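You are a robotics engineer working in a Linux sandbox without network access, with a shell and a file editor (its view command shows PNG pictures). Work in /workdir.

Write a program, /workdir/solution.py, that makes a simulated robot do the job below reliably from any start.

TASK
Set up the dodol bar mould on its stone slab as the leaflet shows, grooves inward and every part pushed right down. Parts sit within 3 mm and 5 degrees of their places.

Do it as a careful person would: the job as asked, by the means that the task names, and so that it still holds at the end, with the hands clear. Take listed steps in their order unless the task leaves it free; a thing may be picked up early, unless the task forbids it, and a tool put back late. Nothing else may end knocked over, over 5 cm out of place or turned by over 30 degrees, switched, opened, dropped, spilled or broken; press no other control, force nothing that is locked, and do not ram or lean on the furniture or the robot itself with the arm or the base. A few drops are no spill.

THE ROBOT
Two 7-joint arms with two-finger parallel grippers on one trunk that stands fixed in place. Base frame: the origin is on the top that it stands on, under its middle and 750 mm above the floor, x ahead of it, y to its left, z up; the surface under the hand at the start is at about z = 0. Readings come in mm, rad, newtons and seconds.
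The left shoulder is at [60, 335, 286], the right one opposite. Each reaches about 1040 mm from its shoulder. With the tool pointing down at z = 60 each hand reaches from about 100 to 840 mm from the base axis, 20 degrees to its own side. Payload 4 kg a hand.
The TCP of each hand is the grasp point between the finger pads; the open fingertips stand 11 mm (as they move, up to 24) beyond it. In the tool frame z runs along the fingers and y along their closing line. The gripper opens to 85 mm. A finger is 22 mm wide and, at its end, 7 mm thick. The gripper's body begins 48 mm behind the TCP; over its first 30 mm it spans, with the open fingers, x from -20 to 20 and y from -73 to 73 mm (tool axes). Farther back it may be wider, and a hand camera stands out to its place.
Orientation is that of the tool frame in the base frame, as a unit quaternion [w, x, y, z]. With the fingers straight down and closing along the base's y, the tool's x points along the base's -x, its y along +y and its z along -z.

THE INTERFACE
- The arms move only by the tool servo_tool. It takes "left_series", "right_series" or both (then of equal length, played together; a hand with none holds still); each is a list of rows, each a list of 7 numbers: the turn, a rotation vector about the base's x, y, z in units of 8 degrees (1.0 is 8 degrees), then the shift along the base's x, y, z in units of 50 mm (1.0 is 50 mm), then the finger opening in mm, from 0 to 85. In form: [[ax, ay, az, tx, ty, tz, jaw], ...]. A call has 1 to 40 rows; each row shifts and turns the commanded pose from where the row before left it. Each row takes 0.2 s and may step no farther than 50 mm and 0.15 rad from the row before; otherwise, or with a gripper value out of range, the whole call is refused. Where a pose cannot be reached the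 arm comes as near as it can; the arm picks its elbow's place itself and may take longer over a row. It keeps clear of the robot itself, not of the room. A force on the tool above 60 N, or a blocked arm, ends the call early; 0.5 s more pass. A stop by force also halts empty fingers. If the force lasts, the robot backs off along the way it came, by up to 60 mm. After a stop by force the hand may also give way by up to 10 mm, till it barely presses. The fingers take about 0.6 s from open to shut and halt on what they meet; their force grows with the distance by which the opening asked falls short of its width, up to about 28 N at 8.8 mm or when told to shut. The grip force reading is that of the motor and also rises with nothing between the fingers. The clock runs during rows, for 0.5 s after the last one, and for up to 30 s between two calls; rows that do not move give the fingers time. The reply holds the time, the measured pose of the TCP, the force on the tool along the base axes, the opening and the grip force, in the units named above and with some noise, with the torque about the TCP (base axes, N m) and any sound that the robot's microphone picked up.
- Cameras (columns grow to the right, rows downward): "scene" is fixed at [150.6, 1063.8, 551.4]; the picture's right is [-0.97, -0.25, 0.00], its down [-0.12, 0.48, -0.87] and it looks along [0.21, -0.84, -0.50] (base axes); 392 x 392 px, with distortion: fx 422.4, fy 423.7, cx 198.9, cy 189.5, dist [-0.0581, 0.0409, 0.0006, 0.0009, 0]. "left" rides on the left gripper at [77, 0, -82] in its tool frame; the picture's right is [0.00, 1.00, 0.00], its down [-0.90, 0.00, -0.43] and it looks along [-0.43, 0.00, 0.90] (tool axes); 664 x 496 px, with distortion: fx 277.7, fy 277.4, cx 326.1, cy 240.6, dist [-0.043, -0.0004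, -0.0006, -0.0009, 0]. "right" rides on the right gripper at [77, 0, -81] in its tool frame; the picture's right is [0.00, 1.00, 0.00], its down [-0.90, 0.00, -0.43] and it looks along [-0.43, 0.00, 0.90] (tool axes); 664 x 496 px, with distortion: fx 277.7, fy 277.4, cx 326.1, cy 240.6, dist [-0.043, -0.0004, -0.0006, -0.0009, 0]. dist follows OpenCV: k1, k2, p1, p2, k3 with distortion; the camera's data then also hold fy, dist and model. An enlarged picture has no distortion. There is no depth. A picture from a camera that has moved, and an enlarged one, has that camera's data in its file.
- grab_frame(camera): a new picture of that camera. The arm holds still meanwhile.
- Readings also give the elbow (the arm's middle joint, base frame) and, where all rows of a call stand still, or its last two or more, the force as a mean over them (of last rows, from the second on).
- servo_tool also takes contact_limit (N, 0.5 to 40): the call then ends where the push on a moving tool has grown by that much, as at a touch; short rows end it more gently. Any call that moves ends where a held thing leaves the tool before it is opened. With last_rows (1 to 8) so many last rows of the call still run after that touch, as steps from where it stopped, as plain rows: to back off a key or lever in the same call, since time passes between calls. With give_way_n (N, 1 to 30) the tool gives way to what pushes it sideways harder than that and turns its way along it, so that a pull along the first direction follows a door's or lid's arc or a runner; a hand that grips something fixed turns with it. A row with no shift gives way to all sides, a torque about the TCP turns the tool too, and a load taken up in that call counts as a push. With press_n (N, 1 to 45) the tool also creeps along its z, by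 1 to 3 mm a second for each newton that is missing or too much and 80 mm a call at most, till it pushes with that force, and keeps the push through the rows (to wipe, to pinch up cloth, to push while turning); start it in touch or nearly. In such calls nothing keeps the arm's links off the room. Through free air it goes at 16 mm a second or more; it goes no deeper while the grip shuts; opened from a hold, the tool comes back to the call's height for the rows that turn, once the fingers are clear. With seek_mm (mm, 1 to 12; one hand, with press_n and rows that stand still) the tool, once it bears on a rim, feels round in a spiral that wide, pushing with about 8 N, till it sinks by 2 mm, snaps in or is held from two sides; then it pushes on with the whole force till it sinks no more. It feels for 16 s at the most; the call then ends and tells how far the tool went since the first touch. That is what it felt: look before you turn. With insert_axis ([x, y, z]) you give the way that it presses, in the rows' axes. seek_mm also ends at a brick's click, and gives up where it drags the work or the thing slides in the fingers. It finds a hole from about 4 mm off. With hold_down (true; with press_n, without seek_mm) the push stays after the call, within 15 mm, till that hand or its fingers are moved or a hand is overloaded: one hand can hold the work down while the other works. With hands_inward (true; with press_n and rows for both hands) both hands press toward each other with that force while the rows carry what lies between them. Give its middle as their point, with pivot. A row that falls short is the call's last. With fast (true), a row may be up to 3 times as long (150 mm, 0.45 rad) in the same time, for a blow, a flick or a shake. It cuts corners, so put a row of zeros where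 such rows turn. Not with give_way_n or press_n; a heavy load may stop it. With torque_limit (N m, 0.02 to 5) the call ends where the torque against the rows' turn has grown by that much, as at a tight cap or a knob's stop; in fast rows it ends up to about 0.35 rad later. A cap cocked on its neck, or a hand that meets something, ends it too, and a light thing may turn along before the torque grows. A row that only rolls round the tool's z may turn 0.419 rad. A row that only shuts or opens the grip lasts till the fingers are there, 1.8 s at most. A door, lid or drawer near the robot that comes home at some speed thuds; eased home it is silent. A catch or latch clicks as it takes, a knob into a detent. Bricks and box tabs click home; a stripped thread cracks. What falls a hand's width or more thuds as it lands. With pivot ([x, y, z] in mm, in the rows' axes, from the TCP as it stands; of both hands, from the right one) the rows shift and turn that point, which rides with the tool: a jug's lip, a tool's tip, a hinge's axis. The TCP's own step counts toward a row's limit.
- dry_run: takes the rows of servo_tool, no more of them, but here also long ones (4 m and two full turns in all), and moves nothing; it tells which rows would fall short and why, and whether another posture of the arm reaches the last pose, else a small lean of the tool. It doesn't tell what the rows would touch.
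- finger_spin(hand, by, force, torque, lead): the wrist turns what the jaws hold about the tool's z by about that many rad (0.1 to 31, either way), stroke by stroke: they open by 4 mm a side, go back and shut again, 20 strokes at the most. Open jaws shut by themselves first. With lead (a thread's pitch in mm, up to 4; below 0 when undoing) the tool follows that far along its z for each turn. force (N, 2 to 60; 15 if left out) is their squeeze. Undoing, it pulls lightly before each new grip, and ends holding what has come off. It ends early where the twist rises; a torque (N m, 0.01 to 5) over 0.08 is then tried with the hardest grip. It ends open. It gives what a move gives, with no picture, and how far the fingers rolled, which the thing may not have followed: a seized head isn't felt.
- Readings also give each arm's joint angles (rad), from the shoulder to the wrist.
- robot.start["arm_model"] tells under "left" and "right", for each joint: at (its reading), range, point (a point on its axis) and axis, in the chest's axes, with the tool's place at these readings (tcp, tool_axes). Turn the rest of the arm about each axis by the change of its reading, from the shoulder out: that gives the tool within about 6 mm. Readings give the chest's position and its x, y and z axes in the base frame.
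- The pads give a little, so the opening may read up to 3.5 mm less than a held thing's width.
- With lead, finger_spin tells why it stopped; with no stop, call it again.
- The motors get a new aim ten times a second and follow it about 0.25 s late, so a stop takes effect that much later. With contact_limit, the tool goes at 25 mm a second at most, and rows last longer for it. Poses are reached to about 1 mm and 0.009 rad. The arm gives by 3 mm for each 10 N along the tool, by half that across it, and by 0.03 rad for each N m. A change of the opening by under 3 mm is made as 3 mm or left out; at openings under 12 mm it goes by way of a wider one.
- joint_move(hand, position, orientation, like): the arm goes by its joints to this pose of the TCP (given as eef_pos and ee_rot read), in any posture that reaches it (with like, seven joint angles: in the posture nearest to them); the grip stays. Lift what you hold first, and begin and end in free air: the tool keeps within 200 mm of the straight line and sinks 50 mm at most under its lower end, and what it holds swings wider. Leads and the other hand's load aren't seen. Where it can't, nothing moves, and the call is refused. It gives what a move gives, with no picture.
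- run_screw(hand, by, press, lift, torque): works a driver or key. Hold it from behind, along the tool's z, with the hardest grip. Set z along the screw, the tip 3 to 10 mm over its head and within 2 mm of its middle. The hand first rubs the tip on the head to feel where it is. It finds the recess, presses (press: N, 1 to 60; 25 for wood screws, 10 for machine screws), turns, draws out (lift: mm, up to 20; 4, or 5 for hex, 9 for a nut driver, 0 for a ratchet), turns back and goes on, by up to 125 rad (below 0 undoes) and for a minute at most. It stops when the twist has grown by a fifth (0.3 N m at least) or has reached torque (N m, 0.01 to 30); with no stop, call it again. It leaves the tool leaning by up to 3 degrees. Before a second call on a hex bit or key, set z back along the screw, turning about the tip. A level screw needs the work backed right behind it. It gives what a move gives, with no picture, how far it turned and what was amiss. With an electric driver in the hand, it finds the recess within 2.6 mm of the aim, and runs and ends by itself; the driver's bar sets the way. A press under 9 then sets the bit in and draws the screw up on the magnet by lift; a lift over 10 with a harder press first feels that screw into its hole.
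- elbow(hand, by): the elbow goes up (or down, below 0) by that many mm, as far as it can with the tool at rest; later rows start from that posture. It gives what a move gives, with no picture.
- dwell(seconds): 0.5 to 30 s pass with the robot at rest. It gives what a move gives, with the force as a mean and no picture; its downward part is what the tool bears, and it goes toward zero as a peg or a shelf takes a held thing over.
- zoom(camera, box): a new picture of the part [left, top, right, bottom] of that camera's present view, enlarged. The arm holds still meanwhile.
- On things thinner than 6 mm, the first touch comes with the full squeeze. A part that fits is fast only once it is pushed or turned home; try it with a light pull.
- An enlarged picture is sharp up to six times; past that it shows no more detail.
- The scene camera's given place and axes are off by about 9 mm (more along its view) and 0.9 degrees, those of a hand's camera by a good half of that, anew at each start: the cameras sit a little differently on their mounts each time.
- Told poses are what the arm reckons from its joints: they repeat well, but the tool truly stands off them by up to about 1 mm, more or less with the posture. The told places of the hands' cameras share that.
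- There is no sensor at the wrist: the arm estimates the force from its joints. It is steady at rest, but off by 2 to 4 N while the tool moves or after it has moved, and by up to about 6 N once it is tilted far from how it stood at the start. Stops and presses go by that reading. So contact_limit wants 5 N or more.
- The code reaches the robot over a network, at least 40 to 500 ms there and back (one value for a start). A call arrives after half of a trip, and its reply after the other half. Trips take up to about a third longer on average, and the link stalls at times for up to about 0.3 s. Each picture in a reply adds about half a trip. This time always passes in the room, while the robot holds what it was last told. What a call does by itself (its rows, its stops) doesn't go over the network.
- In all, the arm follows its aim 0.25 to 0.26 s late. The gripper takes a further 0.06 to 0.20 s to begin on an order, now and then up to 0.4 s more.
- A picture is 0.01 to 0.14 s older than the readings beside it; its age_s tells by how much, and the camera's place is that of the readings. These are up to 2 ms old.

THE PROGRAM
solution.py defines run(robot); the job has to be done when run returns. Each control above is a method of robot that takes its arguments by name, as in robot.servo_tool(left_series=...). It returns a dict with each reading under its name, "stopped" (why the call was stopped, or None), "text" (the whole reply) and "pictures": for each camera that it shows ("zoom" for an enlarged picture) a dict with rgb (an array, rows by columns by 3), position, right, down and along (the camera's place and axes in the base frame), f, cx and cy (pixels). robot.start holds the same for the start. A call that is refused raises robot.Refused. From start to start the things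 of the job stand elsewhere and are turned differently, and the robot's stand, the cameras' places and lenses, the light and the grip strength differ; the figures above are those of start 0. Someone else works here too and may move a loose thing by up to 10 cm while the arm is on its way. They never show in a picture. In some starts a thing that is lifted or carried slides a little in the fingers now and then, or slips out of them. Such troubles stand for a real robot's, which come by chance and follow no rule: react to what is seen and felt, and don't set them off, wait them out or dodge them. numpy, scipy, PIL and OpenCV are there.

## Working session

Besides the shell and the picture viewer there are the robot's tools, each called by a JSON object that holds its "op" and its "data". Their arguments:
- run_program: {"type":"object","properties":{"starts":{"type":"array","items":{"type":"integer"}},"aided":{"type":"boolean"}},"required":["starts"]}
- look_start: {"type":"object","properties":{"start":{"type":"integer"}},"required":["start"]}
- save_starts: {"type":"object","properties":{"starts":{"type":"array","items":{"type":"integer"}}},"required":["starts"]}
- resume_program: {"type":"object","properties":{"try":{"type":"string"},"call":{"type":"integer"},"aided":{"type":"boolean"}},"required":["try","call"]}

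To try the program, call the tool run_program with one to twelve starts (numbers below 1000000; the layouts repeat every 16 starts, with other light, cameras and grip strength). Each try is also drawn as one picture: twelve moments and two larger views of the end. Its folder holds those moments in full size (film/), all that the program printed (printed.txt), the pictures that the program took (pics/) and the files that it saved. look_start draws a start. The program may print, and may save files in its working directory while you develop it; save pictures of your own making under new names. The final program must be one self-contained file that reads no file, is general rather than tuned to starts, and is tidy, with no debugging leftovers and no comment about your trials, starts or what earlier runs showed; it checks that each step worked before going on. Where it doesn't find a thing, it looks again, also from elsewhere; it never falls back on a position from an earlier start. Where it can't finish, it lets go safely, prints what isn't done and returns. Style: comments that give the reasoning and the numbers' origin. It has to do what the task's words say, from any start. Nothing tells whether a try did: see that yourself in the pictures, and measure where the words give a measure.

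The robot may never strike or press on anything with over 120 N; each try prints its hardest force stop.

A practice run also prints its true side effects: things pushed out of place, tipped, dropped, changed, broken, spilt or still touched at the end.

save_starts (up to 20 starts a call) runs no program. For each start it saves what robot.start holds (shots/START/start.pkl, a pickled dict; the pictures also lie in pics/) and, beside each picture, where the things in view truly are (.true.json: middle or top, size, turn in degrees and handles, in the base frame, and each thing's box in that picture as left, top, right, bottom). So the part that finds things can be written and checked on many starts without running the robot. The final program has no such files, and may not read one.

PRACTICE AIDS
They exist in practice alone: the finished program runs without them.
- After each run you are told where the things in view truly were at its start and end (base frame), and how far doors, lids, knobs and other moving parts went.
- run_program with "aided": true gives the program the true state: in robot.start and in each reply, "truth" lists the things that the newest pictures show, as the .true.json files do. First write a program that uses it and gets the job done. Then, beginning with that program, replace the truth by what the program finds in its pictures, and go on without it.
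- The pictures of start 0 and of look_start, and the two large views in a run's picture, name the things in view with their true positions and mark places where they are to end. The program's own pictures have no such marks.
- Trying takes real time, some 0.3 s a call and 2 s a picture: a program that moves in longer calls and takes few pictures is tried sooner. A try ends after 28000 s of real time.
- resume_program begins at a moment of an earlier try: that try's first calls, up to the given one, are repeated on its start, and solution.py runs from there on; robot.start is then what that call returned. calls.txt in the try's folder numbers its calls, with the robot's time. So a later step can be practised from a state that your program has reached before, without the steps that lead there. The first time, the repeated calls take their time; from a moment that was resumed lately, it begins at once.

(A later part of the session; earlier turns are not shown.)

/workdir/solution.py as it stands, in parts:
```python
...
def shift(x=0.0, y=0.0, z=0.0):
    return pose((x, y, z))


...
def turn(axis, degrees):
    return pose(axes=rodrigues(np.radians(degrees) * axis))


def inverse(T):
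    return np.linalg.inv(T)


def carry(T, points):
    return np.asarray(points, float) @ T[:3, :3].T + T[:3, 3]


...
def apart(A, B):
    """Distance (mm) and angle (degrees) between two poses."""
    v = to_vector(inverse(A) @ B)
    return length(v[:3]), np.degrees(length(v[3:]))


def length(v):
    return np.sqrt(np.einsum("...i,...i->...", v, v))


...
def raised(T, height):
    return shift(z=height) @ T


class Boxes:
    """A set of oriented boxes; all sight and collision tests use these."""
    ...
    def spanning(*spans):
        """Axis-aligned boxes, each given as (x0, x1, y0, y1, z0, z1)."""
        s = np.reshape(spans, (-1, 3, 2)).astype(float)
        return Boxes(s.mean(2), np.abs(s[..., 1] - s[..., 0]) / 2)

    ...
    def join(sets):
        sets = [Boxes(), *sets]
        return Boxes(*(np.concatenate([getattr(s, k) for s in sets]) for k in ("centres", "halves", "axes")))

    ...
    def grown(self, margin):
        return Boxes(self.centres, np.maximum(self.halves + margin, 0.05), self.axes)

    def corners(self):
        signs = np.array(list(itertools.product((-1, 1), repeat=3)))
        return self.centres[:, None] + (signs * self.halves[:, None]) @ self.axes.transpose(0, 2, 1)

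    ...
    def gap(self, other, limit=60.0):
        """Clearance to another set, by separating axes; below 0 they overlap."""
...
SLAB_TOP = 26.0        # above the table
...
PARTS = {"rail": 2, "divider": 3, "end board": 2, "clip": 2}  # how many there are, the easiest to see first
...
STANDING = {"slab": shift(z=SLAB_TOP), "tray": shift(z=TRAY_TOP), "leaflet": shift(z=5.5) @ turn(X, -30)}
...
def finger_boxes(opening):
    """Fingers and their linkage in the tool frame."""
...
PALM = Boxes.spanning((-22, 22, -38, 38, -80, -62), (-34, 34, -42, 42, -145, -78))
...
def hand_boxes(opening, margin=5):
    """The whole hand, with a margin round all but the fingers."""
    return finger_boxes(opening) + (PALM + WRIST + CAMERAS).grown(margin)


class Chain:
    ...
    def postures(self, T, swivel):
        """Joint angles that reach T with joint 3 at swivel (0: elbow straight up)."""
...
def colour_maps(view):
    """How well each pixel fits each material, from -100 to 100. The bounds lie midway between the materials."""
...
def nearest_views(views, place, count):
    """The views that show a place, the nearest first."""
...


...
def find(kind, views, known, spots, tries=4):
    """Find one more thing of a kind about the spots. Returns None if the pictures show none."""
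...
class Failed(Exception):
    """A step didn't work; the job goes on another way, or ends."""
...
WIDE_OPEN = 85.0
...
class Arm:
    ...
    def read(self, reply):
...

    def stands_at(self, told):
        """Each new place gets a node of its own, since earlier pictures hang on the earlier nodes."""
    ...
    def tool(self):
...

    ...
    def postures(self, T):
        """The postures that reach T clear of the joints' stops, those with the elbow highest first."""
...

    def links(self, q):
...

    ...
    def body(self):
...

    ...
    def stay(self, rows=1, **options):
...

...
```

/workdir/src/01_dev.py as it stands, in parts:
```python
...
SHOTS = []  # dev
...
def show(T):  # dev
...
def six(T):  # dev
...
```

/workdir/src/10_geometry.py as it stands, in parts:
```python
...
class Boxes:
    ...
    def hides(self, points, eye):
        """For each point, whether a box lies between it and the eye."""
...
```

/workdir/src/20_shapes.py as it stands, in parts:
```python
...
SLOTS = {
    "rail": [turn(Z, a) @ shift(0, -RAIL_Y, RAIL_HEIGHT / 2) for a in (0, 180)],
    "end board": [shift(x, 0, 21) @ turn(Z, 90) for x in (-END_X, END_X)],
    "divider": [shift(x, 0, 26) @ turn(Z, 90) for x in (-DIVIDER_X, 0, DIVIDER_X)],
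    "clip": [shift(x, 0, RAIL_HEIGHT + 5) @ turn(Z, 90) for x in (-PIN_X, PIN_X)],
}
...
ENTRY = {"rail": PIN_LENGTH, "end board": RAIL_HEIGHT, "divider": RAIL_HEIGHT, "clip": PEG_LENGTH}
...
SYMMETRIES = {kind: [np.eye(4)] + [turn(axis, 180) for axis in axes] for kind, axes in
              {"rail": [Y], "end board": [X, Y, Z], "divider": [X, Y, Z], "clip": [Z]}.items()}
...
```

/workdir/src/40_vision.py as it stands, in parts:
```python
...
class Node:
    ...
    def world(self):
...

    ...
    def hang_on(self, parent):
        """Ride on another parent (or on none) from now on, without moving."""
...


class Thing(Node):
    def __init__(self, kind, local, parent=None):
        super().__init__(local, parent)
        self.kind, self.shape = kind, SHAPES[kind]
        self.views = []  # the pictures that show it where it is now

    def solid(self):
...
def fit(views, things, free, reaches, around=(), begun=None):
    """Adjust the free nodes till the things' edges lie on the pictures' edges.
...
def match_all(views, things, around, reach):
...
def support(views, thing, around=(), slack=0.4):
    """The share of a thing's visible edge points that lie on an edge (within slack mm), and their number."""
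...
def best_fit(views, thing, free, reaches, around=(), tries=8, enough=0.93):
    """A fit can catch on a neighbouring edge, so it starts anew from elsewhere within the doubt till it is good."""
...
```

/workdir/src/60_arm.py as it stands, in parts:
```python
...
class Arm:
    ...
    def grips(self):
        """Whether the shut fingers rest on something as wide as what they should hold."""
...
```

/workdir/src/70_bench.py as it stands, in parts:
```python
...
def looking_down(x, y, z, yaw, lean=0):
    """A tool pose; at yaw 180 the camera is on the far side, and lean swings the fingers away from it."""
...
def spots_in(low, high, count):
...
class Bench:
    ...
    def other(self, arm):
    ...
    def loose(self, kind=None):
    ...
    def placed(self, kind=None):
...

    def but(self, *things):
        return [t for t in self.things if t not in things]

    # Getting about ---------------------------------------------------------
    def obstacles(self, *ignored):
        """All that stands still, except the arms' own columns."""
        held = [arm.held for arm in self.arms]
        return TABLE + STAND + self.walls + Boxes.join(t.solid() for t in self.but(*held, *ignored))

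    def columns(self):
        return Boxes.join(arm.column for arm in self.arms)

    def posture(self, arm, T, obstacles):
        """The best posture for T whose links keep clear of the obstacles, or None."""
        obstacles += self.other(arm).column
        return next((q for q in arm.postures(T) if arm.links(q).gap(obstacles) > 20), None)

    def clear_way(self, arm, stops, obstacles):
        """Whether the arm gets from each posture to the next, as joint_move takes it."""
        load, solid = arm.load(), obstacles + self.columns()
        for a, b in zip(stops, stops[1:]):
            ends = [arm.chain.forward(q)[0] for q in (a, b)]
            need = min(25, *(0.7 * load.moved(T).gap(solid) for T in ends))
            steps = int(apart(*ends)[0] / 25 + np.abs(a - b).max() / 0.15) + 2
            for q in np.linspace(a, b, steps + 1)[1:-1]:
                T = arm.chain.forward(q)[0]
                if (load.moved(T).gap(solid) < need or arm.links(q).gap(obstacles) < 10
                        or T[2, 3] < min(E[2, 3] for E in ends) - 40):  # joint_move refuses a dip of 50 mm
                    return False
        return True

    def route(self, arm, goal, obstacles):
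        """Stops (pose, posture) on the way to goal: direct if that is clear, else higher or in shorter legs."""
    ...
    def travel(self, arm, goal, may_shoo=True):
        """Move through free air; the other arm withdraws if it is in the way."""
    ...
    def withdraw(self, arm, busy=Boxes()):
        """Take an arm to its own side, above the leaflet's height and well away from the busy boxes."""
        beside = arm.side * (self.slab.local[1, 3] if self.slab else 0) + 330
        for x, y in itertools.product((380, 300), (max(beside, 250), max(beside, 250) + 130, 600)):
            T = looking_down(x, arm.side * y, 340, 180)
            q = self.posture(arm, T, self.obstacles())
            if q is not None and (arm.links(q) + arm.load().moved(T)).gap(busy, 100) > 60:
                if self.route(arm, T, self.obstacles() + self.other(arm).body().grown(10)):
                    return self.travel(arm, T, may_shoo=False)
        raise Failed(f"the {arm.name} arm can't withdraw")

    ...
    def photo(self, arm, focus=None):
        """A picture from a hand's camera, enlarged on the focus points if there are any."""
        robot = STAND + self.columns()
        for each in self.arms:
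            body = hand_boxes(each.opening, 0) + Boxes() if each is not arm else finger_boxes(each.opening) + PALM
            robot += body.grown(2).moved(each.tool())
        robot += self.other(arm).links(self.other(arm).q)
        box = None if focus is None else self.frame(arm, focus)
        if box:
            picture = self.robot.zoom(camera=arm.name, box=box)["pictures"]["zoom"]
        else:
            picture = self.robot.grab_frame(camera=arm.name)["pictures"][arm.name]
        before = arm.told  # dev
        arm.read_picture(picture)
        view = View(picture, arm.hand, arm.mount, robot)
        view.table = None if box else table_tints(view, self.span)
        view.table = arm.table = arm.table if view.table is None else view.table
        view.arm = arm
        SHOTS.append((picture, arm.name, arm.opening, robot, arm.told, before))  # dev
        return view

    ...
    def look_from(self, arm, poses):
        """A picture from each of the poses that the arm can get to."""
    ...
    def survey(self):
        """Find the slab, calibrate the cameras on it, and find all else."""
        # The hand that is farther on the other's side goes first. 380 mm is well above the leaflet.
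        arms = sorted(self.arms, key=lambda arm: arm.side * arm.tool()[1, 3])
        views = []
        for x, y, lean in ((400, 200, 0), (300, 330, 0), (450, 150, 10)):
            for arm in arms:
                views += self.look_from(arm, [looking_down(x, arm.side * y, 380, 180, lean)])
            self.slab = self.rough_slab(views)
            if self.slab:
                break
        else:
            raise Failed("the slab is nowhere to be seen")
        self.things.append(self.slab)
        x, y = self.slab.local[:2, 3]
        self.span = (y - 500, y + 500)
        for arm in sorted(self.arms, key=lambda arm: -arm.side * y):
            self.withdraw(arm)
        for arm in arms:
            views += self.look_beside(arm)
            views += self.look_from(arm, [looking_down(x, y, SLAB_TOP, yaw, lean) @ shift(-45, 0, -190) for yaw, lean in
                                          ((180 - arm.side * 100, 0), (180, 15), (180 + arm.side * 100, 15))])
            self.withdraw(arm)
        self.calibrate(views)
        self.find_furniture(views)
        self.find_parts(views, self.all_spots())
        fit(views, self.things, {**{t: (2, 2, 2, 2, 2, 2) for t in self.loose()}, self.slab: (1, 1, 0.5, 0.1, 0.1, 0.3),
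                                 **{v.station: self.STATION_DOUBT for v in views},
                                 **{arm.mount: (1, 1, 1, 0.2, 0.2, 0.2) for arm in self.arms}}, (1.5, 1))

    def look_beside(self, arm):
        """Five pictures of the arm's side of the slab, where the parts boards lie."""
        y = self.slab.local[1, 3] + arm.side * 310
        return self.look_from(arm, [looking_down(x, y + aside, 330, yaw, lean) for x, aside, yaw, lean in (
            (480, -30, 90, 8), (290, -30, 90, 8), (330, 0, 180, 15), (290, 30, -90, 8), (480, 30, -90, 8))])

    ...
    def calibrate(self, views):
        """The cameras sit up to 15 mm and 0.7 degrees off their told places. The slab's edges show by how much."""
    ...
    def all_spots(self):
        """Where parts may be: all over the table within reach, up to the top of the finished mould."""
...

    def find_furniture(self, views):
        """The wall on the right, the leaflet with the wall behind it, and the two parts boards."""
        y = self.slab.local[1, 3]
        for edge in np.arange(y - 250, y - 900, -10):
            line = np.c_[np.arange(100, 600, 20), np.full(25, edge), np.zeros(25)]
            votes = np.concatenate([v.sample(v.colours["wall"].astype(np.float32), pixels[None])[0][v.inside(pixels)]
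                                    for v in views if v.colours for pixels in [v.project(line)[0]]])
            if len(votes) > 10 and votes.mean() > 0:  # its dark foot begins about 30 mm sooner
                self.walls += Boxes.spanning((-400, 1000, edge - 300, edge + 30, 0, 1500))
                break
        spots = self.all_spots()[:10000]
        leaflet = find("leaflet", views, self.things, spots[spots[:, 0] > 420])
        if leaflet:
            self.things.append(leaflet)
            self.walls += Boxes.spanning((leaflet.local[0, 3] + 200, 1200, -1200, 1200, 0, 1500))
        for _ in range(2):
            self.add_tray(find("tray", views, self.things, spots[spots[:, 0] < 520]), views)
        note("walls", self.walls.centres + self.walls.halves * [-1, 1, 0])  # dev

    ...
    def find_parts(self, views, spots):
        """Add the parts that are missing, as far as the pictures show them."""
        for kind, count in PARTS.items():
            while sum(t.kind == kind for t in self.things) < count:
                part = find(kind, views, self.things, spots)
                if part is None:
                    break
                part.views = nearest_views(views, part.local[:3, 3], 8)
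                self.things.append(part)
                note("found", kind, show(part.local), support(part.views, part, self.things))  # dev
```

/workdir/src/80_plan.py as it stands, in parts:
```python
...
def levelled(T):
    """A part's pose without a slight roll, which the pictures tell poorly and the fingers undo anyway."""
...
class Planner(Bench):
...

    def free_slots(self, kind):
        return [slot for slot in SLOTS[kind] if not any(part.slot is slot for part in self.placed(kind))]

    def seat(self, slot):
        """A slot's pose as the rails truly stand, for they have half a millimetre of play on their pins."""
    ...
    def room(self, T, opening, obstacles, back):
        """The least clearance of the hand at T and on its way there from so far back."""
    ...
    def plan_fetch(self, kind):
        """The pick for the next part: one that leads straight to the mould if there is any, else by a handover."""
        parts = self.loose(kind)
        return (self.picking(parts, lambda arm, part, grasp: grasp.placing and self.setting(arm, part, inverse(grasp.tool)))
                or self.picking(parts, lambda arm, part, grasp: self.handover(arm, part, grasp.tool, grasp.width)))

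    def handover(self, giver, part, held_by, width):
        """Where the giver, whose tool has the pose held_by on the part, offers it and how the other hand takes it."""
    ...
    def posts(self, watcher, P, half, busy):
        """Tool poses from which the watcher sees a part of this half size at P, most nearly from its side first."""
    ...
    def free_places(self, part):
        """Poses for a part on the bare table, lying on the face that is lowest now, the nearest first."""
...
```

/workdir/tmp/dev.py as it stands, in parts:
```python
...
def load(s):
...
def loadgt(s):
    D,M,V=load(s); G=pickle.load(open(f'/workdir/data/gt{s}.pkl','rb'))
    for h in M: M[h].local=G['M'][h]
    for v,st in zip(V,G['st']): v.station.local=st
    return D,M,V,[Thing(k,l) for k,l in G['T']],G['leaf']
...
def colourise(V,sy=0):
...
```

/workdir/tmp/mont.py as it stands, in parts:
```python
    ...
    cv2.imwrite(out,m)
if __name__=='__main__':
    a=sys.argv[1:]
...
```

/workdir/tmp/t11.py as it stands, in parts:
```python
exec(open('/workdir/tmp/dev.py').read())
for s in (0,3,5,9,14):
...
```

```bash
cd /workdir && python - <<'E'
p='src/70_bench.py'; s=open(p).read()
s=s.replace('''    def but(self, *things):
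        return [t for t in self.things if t not in things]
''','''    def but(self, *things):
        return [t for t in self.things if t not in things]

    def free_slots(self, kind):
        return [slot for slot in SLOTS[kind] if not any(part.slot is slot for part in self.placed(kind))]

    def admit(self, part):
        """Count a part as placed if it sits in a free slot, well within the task's 3 mm and 5 degrees."""
        for slot, symmetry in itertools.product(self.free_slots(part.kind), SYMMETRIES[part.kind]):
            distance, angle = apart(self.slab.local @ slot, part.world() @ symmetry)
            if distance < 2 and angle < 3.5:
                part.hang_on(self.slab)
                part.local, part.slot = part.local @ symmetry, slot
                return True
        return False
''')
s=s.replace('''            if q is not None and (arm.links(q) + arm.load().moved(T)).gap(busy, 100) > 60:
                if self.route(arm, T, self.obstacles() + self.other(arm).body().grown(10)):
                    return self.travel(arm, T, may_shoo=False)
''','''            if q is not None and arm.load().moved(T).gap(busy, 100) > 60 and arm.links(q).gap(busy) > 10:
                if max(apart(arm.tool(), T)) < 5:
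                    return None
                if self.route(arm, T, self.obstacles() + self.other(arm).body().grown(10)):
                    return self.travel(arm, T, may_shoo=False)
''')
a=s.index("        self.things.append(self.slab)\n"); b=s.index("    def look_beside")
s=s[:a]+'''        self.things = [self.slab]
        self.span = self.slab.local[1, 3] + np.array([-500, 500])
        views += self.look_all_over()
        self.calibrate(views)
        self.find_walls(views)
        self.find_all(views)

    def take_stock(self):
        """Find everything anew, since anything may have been moved or have fallen."""
        views = self.look_all_over()
        self.slab.local = self.slab.local.copy()
        if best_fit(views, self.slab, {self.slab: (2, 2, 0.3, 0.05, 0.05, 1)}, (4, 2, 1), self.placed(), enough=0.7) < 0.55:
            moved = find("slab", views, [], spots_in((150, -600, SLAB_TOP), (600, 600, SLAB_TOP), 3000))
            if moved is None:
                raise Failed("the slab is nowhere to be seen")
            self.slab.local = min((moved.local @ turn(Z, a) for a in (0, 180)), key=lambda T: apart(T, self.slab.local)[1])
        self.find_all(views)

    def look_all_over(self):
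        """Each hand takes five pictures of its side of the table and three of the slab."""
        x, y = self.slab.local[:2, 3]
        for arm in sorted(self.arms, key=lambda arm: arm.side * (arm.tool()[1, 3] - y)):
            self.withdraw(arm)
        views = []
        for arm in self.arms:
            views += self.look_beside(arm)
            views += self.look_from(arm, [looking_down(x, y, SLAB_TOP, yaw, lean) @ shift(-45, 0, -210) for yaw, lean in
                                          ((180 - arm.side * 100, 0), (180, 15), (180 + arm.side * 100, 15))])
            self.withdraw(arm)
        return views

    def find_all(self, views):
        """The furniture, the parts that are in their places, and the loose ones."""
        self.things = [self.slab, *self.placed()]
        self.check_placed(views)
        self.find_furniture(views)
        self.find_parts(views, self.all_spots())
        for arm in self.arms:
            if self.missing():
                views = views + self.look_into_corners(arm)
                self.find_parts(views, self.all_spots())
        fit(views, self.things, {**{t: (2, 2, 2, 2, 2, 2) for t in self.loose()}, self.slab: (1, 1, 0.5, 0.1, 0.1, 0.3),
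                                 **{v.station: self.STATION_DOUBT for v in views},
                                 **{arm.mount: (1, 1, 1, 0.2, 0.2, 0.2) for arm in self.arms}}, (1.5, 1))
        for part in self.loose():
            self.admit(part)

    def missing(self):
        return [kind for kind, count in PARTS.items() if sum(t.kind == kind for t in self.things) < count]

    def check_placed(self, views):
        """Forget the placed parts that the pictures don't show in their places."""
        for part in self.placed():
            seeing = nearest_views(views, part.world()[:3, 3], 6)
            share = best_fit(seeing, part, {part: (0.7, 0.7, 1, 1, 0.5, 0.5)}, (2, 1), self.but(part), tries=3, enough=0.75)
            note("placed", part.kind, share, six(inverse(part.slot) @ part.local))  # dev
            part.hang_on(None)
            if share < 0.55 or not self.admit(part):
                self.things.remove(part)

    def look_into_corners(self, arm):
        """Pictures of the table's back, far end and front on the arm's side, which the first ones hardly show."""
        y = self.slab.local[1, 3]
        views = self.look_from(arm, [looking_down(x, y + arm.side * aside, 330, yaw, lean) for x, aside, yaw, lean in (
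            (330, 100, 180, 25), (400, 100, 0, 10), (430, 300, 0, 15), (400, 430, arm.side * 90, 20),
            (330, 430, 180 - arm.side * 30, 25), (330, 250, 180, 25))])
        self.withdraw(arm)
        return views

'''+s[b:]
s=s.replace('''    def find_furniture(self, views):
        """The wall on the right, the leaflet with the wall behind it, and the two parts boards."""
        y = self.slab.local[1, 3]
''','''    def find_walls(self, views):
        """The wall on the right, where the table's colour gives way to its grey."""
        y = self.slab.local[1, 3]
        for view in views:
            view.colours = view.colours or colour_maps(view)
''')
s=s.replace("for v in views if v.colours for pixels","for v in views for pixels")
s=s.replace('''                break
        spots = self.all_spots()[:10000]
''','''                break

    def find_furniture(self, views):
        """The leaflet with the wall behind it, and the two parts boards."""
        spots = self.all_spots()[:10000]
''')
s=s.replace('''                part.views = nearest_views(views, part.local[:3, 3], 8)
''','')
s=s.replace("support(part.views, part, self.things))  # dev","support(nearest_views(views, part.local[:3, 3], 8), part, self.things))  # dev")
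s=s.replace("        self.slab.local = self.slab.local.copy()\n","")
s=s.replace('''            body = hand_boxes(each.opening, 0) + Boxes() if each is not arm else finger_boxes(each.opening) + PALM''',
'''            body = finger_boxes(each.opening) + PALM if each is arm else hand_boxes(each.opening, 0)''')
open(p,'w').write(s)
p='src/40_vision.py'; s=open(p).read()
s=s.replace("        self.views = []  # the pictures that show it where it is now\n","        self.slot = None  # its place in the mould, once it is there\n")
open(p,'w').write(s)
p='src/80_plan.py'; s=open(p).read()
s=s.replace('''    def free_slots(self, kind):
        return [slot for slot in SLOTS[kind] if not any(part.slot is slot for part in self.placed(kind))]

''','')
open(p,'w').write(s)
E
cat >> src/01_dev.py <<'E'
def draw(view, things, around, name):  # dev
    im = np.clip(view.smooth, 0, 255).astype(np.uint8)[:, :, ::-1].copy()  # dev
    for m in match_all([view], things, around, 1):  # dev
        for p, o, t, sc in zip(m.pixels, m.offset, m.trust, m.scale):  # dev
            cv2.circle(im, tuple(np.round(p * 8).astype(int).tolist()), 7, (0, 255, 0) if t > .3 and abs(o) < .6 + .2 * sc else (0, 0, 255), -1, cv2.LINE_AA, 3)  # dev
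    cv2.imwrite(f"v{view.number:03d}_{name}.jpg", im)  # dev
E
sed -i 's|        SHOTS.append((picture, arm.name, arm.opening, robot, arm.told, before))  # dev|        SHOTS.append(None); view.number = len(SHOTS)  # dev|; /before = arm.told  # dev/d' src/70_bench.py
cat > src/90_job.py <<'E'
# ---------------------------------------------------------------------------
# The job: fetch a part, put it in, see that it sits, and so on to the last.
# ---------------------------------------------------------------------------
class Job(Planner):
    TOUCH = 8.0        # N; the force reading is off by up to 4 N in motion
    CARRY = 115.0      # a carried part's underside clears the finished mould, which is 90 mm high

    # Taking a part ---------------------------------------------------------
    def pick(self, plan):
        arm, part, grasp = plan.arm, plan.part, plan.grasp
        note("pick", part.kind, show(part.world()), arm.name, "cost", plan.cost, "grasp", show(grasp.tool), plan.opening)  # dev
        T = levelled(part.world()) @ grasp.tool
        self.make_way(arm, T)
        arm.grip(plan.opening)
        self.travel(arm, T @ shift(z=-self.STAND_OFF))
        views = []
        for back in (40, 0):  # look before each leg, since someone may have moved things meanwhile
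            views.append(self.photo(arm))
            self.check_loose(views, part)
            T = levelled(part.world()) @ grasp.tool
            if arm.slide(T @ shift(z=-back), contact_limit=self.TOUCH) and apart(arm.tool(), T)[0] > 3:
                raise Failed(f"the hand met something on its way to the {part.kind}")
        self.take(arm, part, grasp)
        self.lift(arm)

    def make_way(self, arm, T):
        """Withdraw the other arm from where this one is going to work."""
        q = self.posture(arm, T, self.obstacles())
        self.withdraw(self.other(arm), arm.load().moved(T) + (Boxes() if q is None else arm.links(q)))

    def check_loose(self, views, part):
        """Refine a part's pose, and make sure that it and its neighbours are still where they were."""
        part.local = levelled(part.local)
        best_fit(views, part, {part: (2, 1.5, 1.5, 2, 1.5, 1.5)}, (3, 1.5, 1), self.but(part), tries=4, enough=0.8)
        draw(views[-1], self.loose(), self.things, "pick")  # dev
        for thing in self.loose():
            if thing is part or thing.solid().gap(part.solid(), 200) < 150:
                share, count = support(views[-1:], thing, self.things, 0.5 if thing is part else 1.5)
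                note("   sees", thing is part, thing.kind, share, count, show(thing.world()) if thing is part else "")  # dev
                if share < (0.5 if thing is part else 0.3) and (count > 40 or thing is part):
                    raise Failed(f"a {thing.kind} isn't where it was")

    def take(self, arm, part, grasp):
        """Shut the fingers on a part. They square it, so it then sits in them as the grasp says."""
        arm.grip(0)
        arm.width = grasp.width
        note("   gripped", arm.opening, arm.force)  # dev
        if not arm.grips():
            raise Failed(f"the fingers shut to {arm.opening} mm on a {part.kind} of {grasp.width} mm")
        arm.held, part.parent, part.local = part, arm.hand, inverse(grasp.tool)

    def lift(self, arm):
        """Raise the hand and its load straight up into free air."""
        rise = self.CARRY - arm.load().moved(arm.tool()).corners()[..., 2].min()
        if rise > 0:
            arm.slide(raised(arm.tool(), min(rise, 20)), raised(arm.tool(), rise), pace=20)
        self.check_hold(arm)

    def check_hold(self, arm):
        if arm.held and not arm.grips():
            part, arm.held = arm.held, None
            self.things.remove(part)
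            raise Failed(f"the {part.kind} slipped out of the fingers")

    def let_go(self, arm, opening, back=70):
        """Open the fingers and draw them off along their length."""
        part, arm.held = arm.held, None
        part.hang_on(None)
        arm.grip(opening)
        arm.slide(arm.tool() @ shift(z=-back), pace=20)

    @staticmethod
    def play(arm, slide, twist):
        """The doubt of a held part's pose: it can slide on the pads and twist between them, but no more."""
        closing = np.abs(arm.held.local[1, :3]) > 0.7
        return np.r_[np.where(closing, 0.4, slide), np.where(closing, twist, 0.4)]

    def fit_held(self, arm, views):
        """Find how the part sits in the fingers, allowing that it has slid."""
        part, before = arm.held, arm.held.local
        for slide, twist, reaches, tries in ((2, 2, (3, 1.5, 1), 2), (10, 10, (10, 5, 2.5, 1), 16)):
            part.local = before
            free = {part: self.play(arm, slide, twist), **{v.station: self.STATION_DOUBT for v in views if v.arm is not arm}}
            share = best_fit(views, part, free, reaches, self.but(part), tries, enough=0.85)
            note("   held", share, six(inverse(before) @ part.local))  # dev
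            if share > 0.75:
                break
        if share < 0.45:
            part.local = before
            raise Failed(f"the pictures don't show how the {part.kind} sits in the fingers")

    def hand_over(self, giver):
        """Pass the held part to the other hand, which takes it the way that it goes into the mould."""
        part, taker = giver.held, self.other(giver)
        plan = self.handover(giver, part, inverse(part.local), giver.width)
        if plan is None:
            raise Failed(f"the {part.kind} can't be passed to the other hand")
        grasp = plan.grasp
        note("handover", show(plan.giver_pose), show(grasp.tool))  # dev
        self.travel(giver, plan.giver_pose)
        self.check_hold(giver)
        taker.grip(grasp.width + 20)
        self.travel(taker, part.world() @ grasp.tool @ shift(z=-90))
        for back in (40, 0):
            views = [self.photo(arm) for arm in self.arms]
            self.fit_held(giver, views)
            for view in views: draw(view, [part], self.things, "pass")  # dev
            T = part.world() @ grasp.tool
            if self.room(T, taker.jaw, hand_boxes(giver.opening).moved(giver.tool()), 40) < 2:
                raise Failed(f"the {part.kind} has slid too far to be passed on")
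            if taker.slide(T @ shift(z=-back), contact_limit=self.TOUCH):
                raise Failed(f"the hand met something on its way to the {part.kind}")
        self.take(taker, part, grasp)
        giver.held = None
        giver.grip(giver.width + 16)
        giver.slide(giver.tool() @ shift(z=-90), pace=20)
        self.check_hold(taker)
        self.withdraw(giver)
        return taker

    def put_down(self, arm):
        """Lay the held part on a free stretch of the table."""
        part, obstacles = arm.held, self.obstacles()
        for P in itertools.islice(self.free_places(part), 60):
            T = P @ inverse(part.local)
            hover = raised(T, self.CARRY)
            if (self.room(T, arm.width + 16, obstacles + self.columns(), 70) > 0
                    and self.reaches(arm, [T, hover, T @ shift(z=-70)], obstacles + self.other(arm).mast)):
                self.make_way(arm, T)
                self.travel(arm, hover)
                arm.slide(raised(T, -3), contact_limit=self.TOUCH)
                return self.let_go(arm, arm.width + 16)
        raise Failed(f"there is no free place for the {part.kind}")

    # Putting it in ---------------------------------------------------------
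    def set_in(self, arm):
        part = arm.held
        setting = self.setting(arm, part, part.local)
        part.local, slot, entry = part.local @ setting.symmetry, setting.slot, ENTRY[part.kind]
        note("set", part.kind, arm.name, show(self.seat(slot)), "tool", show(self.above(arm, slot, 0)))  # dev
        self.travel(arm, self.above(arm, slot, entry + self.HOVER))
        self.check_hold(arm)
        self.take_post(arm, slot)
        self.check_mould(arm, slot)
        for _ in range(3):
            self.line_up(arm, slot)
            if self.insert(arm, slot):
                break
            arm.slide(raised(arm.tool(), entry + 10 - self.height(part, slot)), pace=20)
        else:
            raise Failed(f"the {part.kind} doesn't go in")
        self.let_go(arm, setting.opening)
        self.check_seated(arm, part, slot)

    def above(self, arm, slot, height):
        """The tool's pose that holds the part so high above its place."""
        return raised(self.seat(slot), height) @ inverse(arm.held.local)

    def height(self, part, slot):
        return part.world()[2, 3] - self.seat(slot)[2, 3]

    def take_post(self, arm, slot):
        """Bring the other hand's camera to where it sees the part go in."""
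        watcher, part = self.other(arm), arm.held
        path = [self.above(arm, slot, h) for h in (0, ENTRY[part.kind] + self.HOVER)]
        path.append(path[0] @ shift(z=-70))
        busy = Boxes.join(hand_boxes(round(arm.width) + 16).moved(T) for T in path) + arm.links(arm.q)
        if watcher.jaw != WIDE_OPEN:
            watcher.grip(WIDE_OPEN)
        for T in itertools.islice(self.posts(watcher, raised(self.seat(slot), ENTRY[part.kind]), part.shape.half, busy), 12):
            if self.route(watcher, T, self.obstacles() + arm.body().grown(10)):
                note("   post", (T @ watcher.mount.local)[:3, 3] - self.seat(slot)[:3, 3])  # dev
                return self.travel(watcher, T)
        raise Failed("the other hand finds no place to watch from")

    def watch(self, arm, part, slot):
        """A picture from each hand; the watcher's is enlarged on the part and its place."""
        focus = np.r_[part.solid().corners(), part.shape.solid.moved(raised(self.seat(slot), 10)).corners()]
        return [self.photo(arm), self.photo(self.other(arm), focus.reshape(-1, 3))]

    def check_mould(self, arm, slot):
        """From high above: is the mould where it was, and how does the part sit in the fingers?"""
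        views = [self.photo(each) for each in self.arms]
        built = [self.slab, *self.placed()]
        fit(views, built, {self.slab: (1, 1, 0.3, 0.05, 0.05, 0.3), **{v.station: self.STATION_DOUBT for v in views}},
            (3, 1.5, 1), self.things)
        share = support(views, self.slab, self.things)[0]
        note("   slab", share, show(self.slab.local))  # dev
        if share < 0.45:
            raise Failed("the slab isn't where it was")
        self.fit_held(arm, views)
        for view in views: draw(view, [arm.held, *built], self.things, "high")  # dev

    def measure(self, arm, slot):
        """Fit the held part and the mould in the same pictures, so that the cameras' own errors drop out."""
        part, views = arm.held, self.watch(arm, arm.held, slot)
        self.fit_held(arm, views)
        free = {part: self.play(arm, 1, 1) * [1, 0.5, 1, 0.5, 1, 0.5], **{v.station: self.STATION_DOUBT for v in views},
                **{rail: (0.3, 0.3, 0.1, 0.1, 0.05, 0.1) for rail in self.placed("rail")}}
        fit(views, [part, self.slab, *self.placed()], free, (1.5, 1, 0.7), self.things)
        for view in views: draw(view, [part, self.slab, *self.placed()], self.things, "low")  # dev

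    def line_up(self, arm, slot):
        """Hover just over the entry, and correct till both ends of the part stand over their places."""
        part, height = arm.held, ENTRY[arm.held.kind] + 4
        ends = np.array([-X, X]) * part.shape.half[0] - part.shape.half[2] * Z
        for n in range(3):
            stopped = arm.slide(self.above(arm, slot, height), contact_limit=self.TOUCH)
            self.check_hold(arm)
            if stopped:
                arm.slide(raised(arm.tool(), 6))
            self.measure(arm, slot)
            miss = carry(inverse(self.seat(slot)) @ part.world(), ends) - ends
            note("   miss", miss.ravel(), "aim-told", arm.aim[:3, 3] - arm.told[:3, 3], "fit", arm.tool()[:3, 3] - arm.told[:3, 3])  # dev
            if np.abs(miss[:, :2]).max() < 0.8:
                break

    def insert(self, arm, slot):
        """Lower the part into its place and push it right down. Returns whether it got there."""
        part, entry = arm.held, ENTRY[arm.held.kind]
        arm.slide(self.above(arm, slot, entry - 5), contact_limit=self.TOUCH, pace=3)
        note("   entered", self.height(part, slot) - entry, arm.force, six(inverse(self.seat(slot)) @ part.world()))  # dev
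        if self.height(part, slot) > entry - 3:
            arm.stay(press_n=10, seek_mm=2.5, insert_axis=[0, 0, -1])
            note("   sought", self.height(part, slot) - entry, arm.force, six(inverse(self.seat(slot)) @ part.world()), arm.text[:300])  # dev
            if self.height(part, slot) > entry - 3:
                return False
        arm.slide(raised(arm.tool(), -self.height(part, slot) - 3), contact_limit=15, pace=5)
        note("   down", self.height(part, slot), arm.force, six(inverse(self.seat(slot)) @ part.world()))  # dev
        arm.stay(4, press_n=20, insert_axis=[0, 0, -1])
        note("   pressed", self.height(part, slot), arm.force, six(inverse(self.seat(slot)) @ part.world()))  # dev
        self.check_hold(arm)
        return self.height(part, slot) < 2

    def check_seated(self, arm, part, slot):
        """With the fingers off it, see whether the part sits right down in its place."""
        views = self.watch(arm, part, slot)
        fit(views, [self.slab, *self.placed()], {v.station: self.STATION_DOUBT for v in views}, (1.5, 1), self.things)
        part.local = self.seat(slot)
        share = best_fit(views, part, {part: (1, 1, 3, 1, 1, 0.5)}, (4, 2, 1), self.but(part), enough=0.85)
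        note("   seated", share, six(inverse(self.slab.local @ slot) @ part.local))  # dev
        for view in views: draw(view, [part, self.slab, *self.placed()], self.things, "seated")  # dev
        if share < 0.5 or not self.admit(part):
            raise Failed(f"the {part.kind} doesn't sit in its place")

    # The whole -------------------------------------------------------------
    def next_kind(self):
        return next((kind for kind in SLOTS if self.free_slots(kind)), None)

    def add_part(self, kind):
        plan = self.plan_fetch(kind)
        if plan is None:
            raise Failed(f"there is no {kind} that a hand can take")
        self.pick(plan)
        arm = plan.arm
        if not self.setting(arm, arm.held, arm.held.local):
            arm = self.hand_over(arm)
        self.set_in(arm)

    def clear_hands(self):
        """Get both hands empty and into free air, from wherever a step ended."""
        for arm in sorted(self.arms, key=lambda arm: arm.held is not None):
            if arm.held and not arm.grips():
                self.things.remove(arm.held)
                arm.held = None
            if arm.held:
                self.lift(arm)
                self.put_down(arm)
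            elif arm.load().moved(arm.tool()).gap(self.obstacles() + self.other(arm).body()) < 25:
                arm.grip(max(arm.jaw, arm.opening + 6, 13))
                arm.slide(arm.tool() @ shift(z=-60), pace=20)
            self.lift(arm)
            arm.grip(WIDE_OPEN)

    def work(self):
        self.survey()
        for _ in range(MISHAPS):
            try:
                while self.next_kind():
                    self.add_part(self.next_kind())
            except Failed as failure:
                print(f"Looking again, because {failure}.")
            self.clear_hands()
            self.take_stock()
            if not self.next_kind():
                break


MISHAPS = 3


def run(robot):
    job = Job(robot)
    try:
        job.work()
    except Failed as failure:
        print(f"Stopped, because {failure}.")
    except Exception: traceback.print_exc(file=__import__("sys").stdout)  # dev
    undone = [f"{len(job.free_slots(kind))} x {kind}" for kind in SLOTS if job.free_slots(kind)]
    print("Not in place: " + ", ".join(undone) if undone else "The mould is set up.")
E
cat > build.sh <<'E'
#!/bin/bash
# ./build.sh [final]
cd /workdir
if [ "$1" = final ]; then
  cat $(ls src/*.py | grep -v 01_dev) | grep -v '# dev$' > solution.py
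else
  cat src/*.py > solution.py
fi
python -m py_compile solution.py && wc -l solution.py
E
chmod +x build.sh; ./build.sh
cat > tmp/sim.py <<'E'
# offline planner test on the fitted true layouts
exec(open('/workdir/tmp/dev.py').read())
class FakeRobot:
    class Refused(Exception): pass
    def __init__(s,start): s.start=start
def mkjob(s):
    start=pickle.load(open(f'/workdir/shots/{s}/start.pkl','rb'))
    j=Job(FakeRobot(start)); G=pickle.load(open(f'/workdir/data/gt{s}.pkl','rb'))
    j.things=[Thing(k,l) for k,l in G['T']]; j.slab=j.things[0]; y=j.slab.local[1,3]; j.span=y+np.array([-500,500])
    c=G['leaf']['centre']; j.things.append(Thing('leaflet',shift(c[0]-96.5,c[1])@turn(Z,G['leaf']['yaw'])@STANDING['leaflet']))
    j.walls=Boxes.spanning((-400,1000,y-900,y-570,0,1500),(c[0]+103,1200,-1200,1200,0,1500))
    for t in [t for t in j.things if t.kind=='tray']:
        j.things.append(Thing('rests' if t.local[1,3]>y else 'fins',np.eye(4),t))
    def put(arm,T,q=None):
        arm.q=q if q is not None else min(arm.postures(T),key=lambda q:np.abs(q-arm.q).sum()); arm.stands_at(T); arm.aim=T
    for arm in j.arms:
        arm.swing=lambda T,q,arm=arm: (put(arm,T,q), LOG.append('swing'))
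        def slide(*goals,arm=arm,jaw=None,**k):
            put(arm,goals[-1])
        arm.slide=slide
        def grip(jaw,arm=arm): arm.jaw=jaw; arm.opening=jaw
        arm.grip=grip
    def take(arm,part,grasp):
        arm.opening=arm.width=grasp.width; arm.held, part.parent, part.local = part, arm.hand, inverse(grasp.tool)
    j.take=take; j.photo=lambda *a:None; j.check_loose=lambda *a:None; j.fit_held=lambda *a:None; j.check_mould=lambda *a:None; j.measure=lambda *a:None
    j.insert=lambda arm,slot:(arm.slide(j.above(arm,slot,0)),True)[1]
    def seated(arm,part,slot): assert j.admit(part)
    j.check_seated=seated
    return j
LOG=[]
def draw(*a): pass
_note=note
def note(*a):
    if a[0].strip() not in ('miss',): _note(*a)
if __name__=='__main__':
  for s in map(int,sys.argv[1:]):
    print('=== ',s); j=mkjob(s); LOG.clear()
    try:
        for arm in sorted(j.arms,key=lambda arm: arm.side*(arm.tool()[1,3]-j.slab.local[1,3])): j.withdraw(arm)
        while j.next_kind(): j.add_part(j.next_kind())
        for arm in j.arms: j.lift(arm)
        for arm in sorted(j.arms,key=lambda arm: arm.side*(arm.tool()[1,3]-j.slab.local[1,3])): j.withdraw(arm)
    except Failed as f: print('FAILED',f)
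    print(len(LOG),'swings')
E
OMP_NUM_THREADS=1 python tmp/sim.py 14 0
```

```text
1830 solution.py
===  14
[    1 p0] pick rail [327.6 312.3 28.7] y-65.9 p0.0 r-0.0 left cost -0.08 grasp [-0.0 0.0 17.8] y180.0 p-0.0 r180.0 36
[    1 p0] set rail left [359.0 -6.3 47.3] y94.0 p-0.0 r-0.0 tool [359.0 -6.3 65.1] y-86.0 p0.0 r-180.0
FAILED the other hand finds no place to watch from
4 swings
===  0
FAILED the right arm can't withdraw
0 swings
```

```bash
cd /workdir && cat > tmp/t12.py <<'E'
exec(open('/workdir/tmp/dev.py').read())
for s in range(16):
    D,M,V,T,leaf=loadgt(s); colourise(V,T[0].local[1,3])
    b=Bench.__new__(Bench); b.slab=T[0]; b.walls=Boxes(); b.find_walls(V)
    print(s,T[0].local[:2,3],(b.walls.centres+b.walls.halves)[:,1], pickle.load(open(f'/workdir/shots/{s}/start.pkl','rb'))['right_elbow'])
E
OMP_NUM_THREADS=1 python tmp/t12.py
```

```text
0 [401.77 192.3 ] [-407.7] [165.9, -224.8, 678.8]
1 [396.65 -54.81] [-654.81] [250.0, -451.0, 641.1]
2 [291.31 -46.65] [-606.65] [258.0, -426.2, 644.9]
3 [ 375.94 -218.81] [-808.81] [128.9, -356.9, 700.0]
4 [380.4    0.07] [-609.93] [163.0, -370.9, 691.9]
5 [296.01 -57.85] [-657.85] [210.9, -529.9, 624.0]
6 [ 357.99 -239.08] [-809.08] [167.0, -299.0, 692.1]
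7 [ 377.73 -106.23] [-706.23] [170.0, -558.9, 621.9]
8 [299.69 -64.91] [-654.91] [203.1, -483.0, 651.0]
9 [358.6  -19.61] [-609.61] [262.1, -428.0, 642.1]
10 [ 405.22 -108.08] [-708.08] [206.9, -544.1, 617.0]
11 [278.72 -13.35] [-613.35] [249.0, -437.1, 647.1]
12 [292.03 -71.35] [-661.35] [226.9, -232.9, 659.9]
13 [367.27 -11.5 ] [-611.5] [199.0, -350.0, 683.1]
14 [304.12 -10.14] [-610.14] [257.9, -402.8, 649.9]
15 [335.56  94.71] [-505.29] [227.1, -307.2, 671.1]
```

View /workdir/runs/006_start0/film.png

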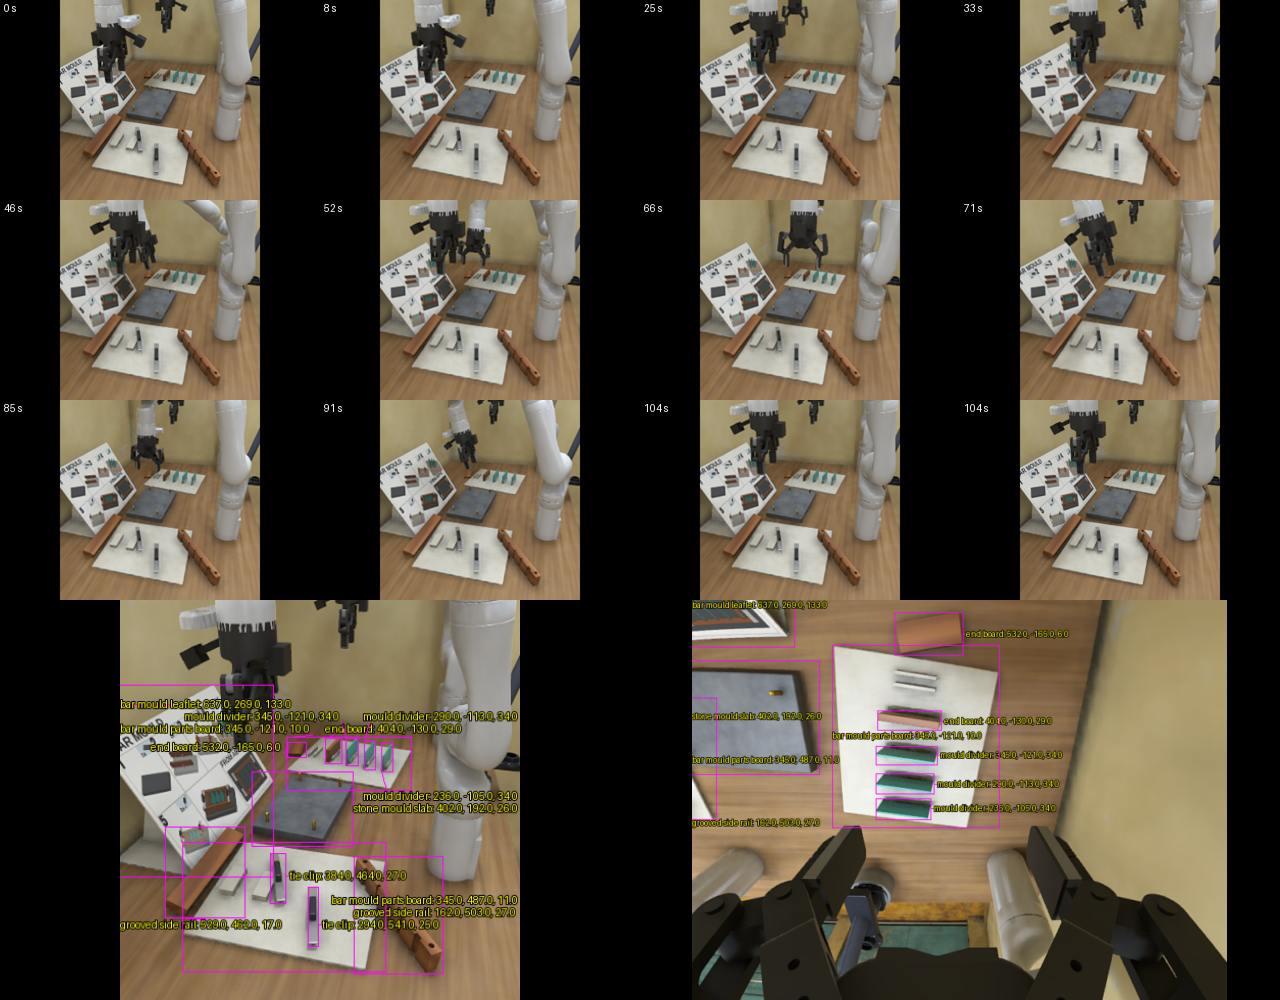

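```bash
cd /workdir && sed -i 's/y-900,y-570/y-900,y-600/' tmp/sim.py && sed -i 's/arm.links(q).gap(obstacles) > 20), None)/arm.links(q).gap(obstacles) > 12), None)/; s/arm.links(q).gap(obstacles) < 10$/arm.links(q).gap(obstacles) < 8/' src/70_bench.py && cat > tmp/t13.py <<'E'
import sys; sys.argv=sys.argv[:1]
exec(open('/workdir/tmp/sim.py').read())
j=mkjob(14)
try:
    for arm in j.arms: j.withdraw(arm)
    j.add_part('rail')
except Failed as f: print(f)
arm,w=j.arms; part=arm.held; slot=SLOTS['rail'][0]
path = [j.above(arm, slot, h) for h in (0, 60)]; path.append(path[0] @ shift(z=-70))
busy = Boxes.join(hand_boxes(36).moved(T) for T in path) + arm.links(arm.q)
P=raised(j.seat(slot),25); ends=carry(P, Boxes(np.zeros(3), part.shape.half).corners()[0])
for az in range(180,361,30):
  for el in (35,50):
    eye=P[:3,3]+310*(turn(Z, az) @ turn(Y, -el))[:3, 0]
    T = looking_down(0, 0, 0, az - 180, 90 - el - 25 + 8); T[:3, 3] = eye - carry(T, w.mount.local[:3, 3])
    print(az,el,eye,T[:3,3],T[:3,2],busy.hides(ends,eye).sum(),j.posture(w,T,j.obstacles()) is not None,j.posture(w,T,busy) is not None,hand_boxes(85).moved(T).gap(busy),hand_boxes(85).moved(T).gap(j.obstacles()+j.columns()))
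E
OMP_NUM_THREADS=1 python tmp/t13.py
```

```text
[    1 p0] pick rail [327.6 312.3 28.7] y-65.9 p0.0 r-0.0 left cost -0.08 grasp [-0.0 0.0 17.8] y180.0 p-0.0 r180.0 36
[    1 p0] set rail left [359.0 -6.3 47.3] y94.0 p-0.0 r-0.0 tool [359.0 -6.3 65.1] y-86.0 p0.0 r-180.0
the other hand finds no place to watch from
180 35 [105.04  -6.28 250.06] [215.53  -6.28 232.52] [ 0.62  0.   -0.79] 0 False True 60.0 -14.583326681096025
180 50 [159.72  -6.28 309.73] [261.9   -6.28 264.18] [ 0.39  0.   -0.92] 1 True True 1.4266803444491885 60.0
210 35 [ 139.07 -133.25  250.06] [234.75 -78.01 232.52] [ 0.53  0.31 -0.79] 0 False False 40.51240303974957 46.46742424321053
210 50 [ 186.41 -105.92  309.73] [274.91 -54.83 264.18] [ 0.34  0.2  -0.92] 0 True True -13.673604067482415 60.0
240 35 [ 232.01 -226.2   250.06] [ 287.26 -130.52  232.52] [ 0.31  0.53 -0.79] 4 False False 16.38808897316872 41.279124477480806
240 50 [ 259.35 -178.85  309.73] [310.44 -90.36 264.18] [ 0.2   0.34 -0.92] 4 True True -16.22292358303165 60.0
270 35 [ 358.98 -260.22  250.06] [ 358.98 -149.73  232.52] [ 0.    0.62 -0.79] 4 True True 24.34829642882115 60.0
270 50 [ 358.98 -205.55  309.73] [ 358.98 -103.37  264.18] [ 0.    0.39 -0.92] 4 True True -11.444214414675457 60.0
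300 35 [ 485.95 -226.2   250.06] [ 430.71 -130.52  232.52] [-0.31  0.53 -0.79] 3 True True 16.21030278604416 60.0
300 50 [ 458.61 -178.85  309.73] [407.52 -90.36 264.18] [-0.2   0.34 -0.92] 4 True True -13.969214498780289 60.0
330 35 [ 578.9  -133.25  250.06] [483.21 -78.01 232.52] [-0.53  0.31 -0.79] 0 True True 31.449158099155014 7.204411368123942
330 50 [ 531.55 -105.92  309.73] [443.06 -54.83 264.18] [-0.34  0.2  -0.92] 1 True True -16.196656599467964 60.0
360 35 [612.92  -6.28 250.06] [502.43  -6.28 232.52] [-0.62  0.   -0.79] 0 False False 60.0 -21.179985658742055
360 50 [558.25  -6.28 309.73] [456.06  -6.28 264.18] [-0.39  0.   -0.92] 1 True True 1.5225216041396905 60.0
```

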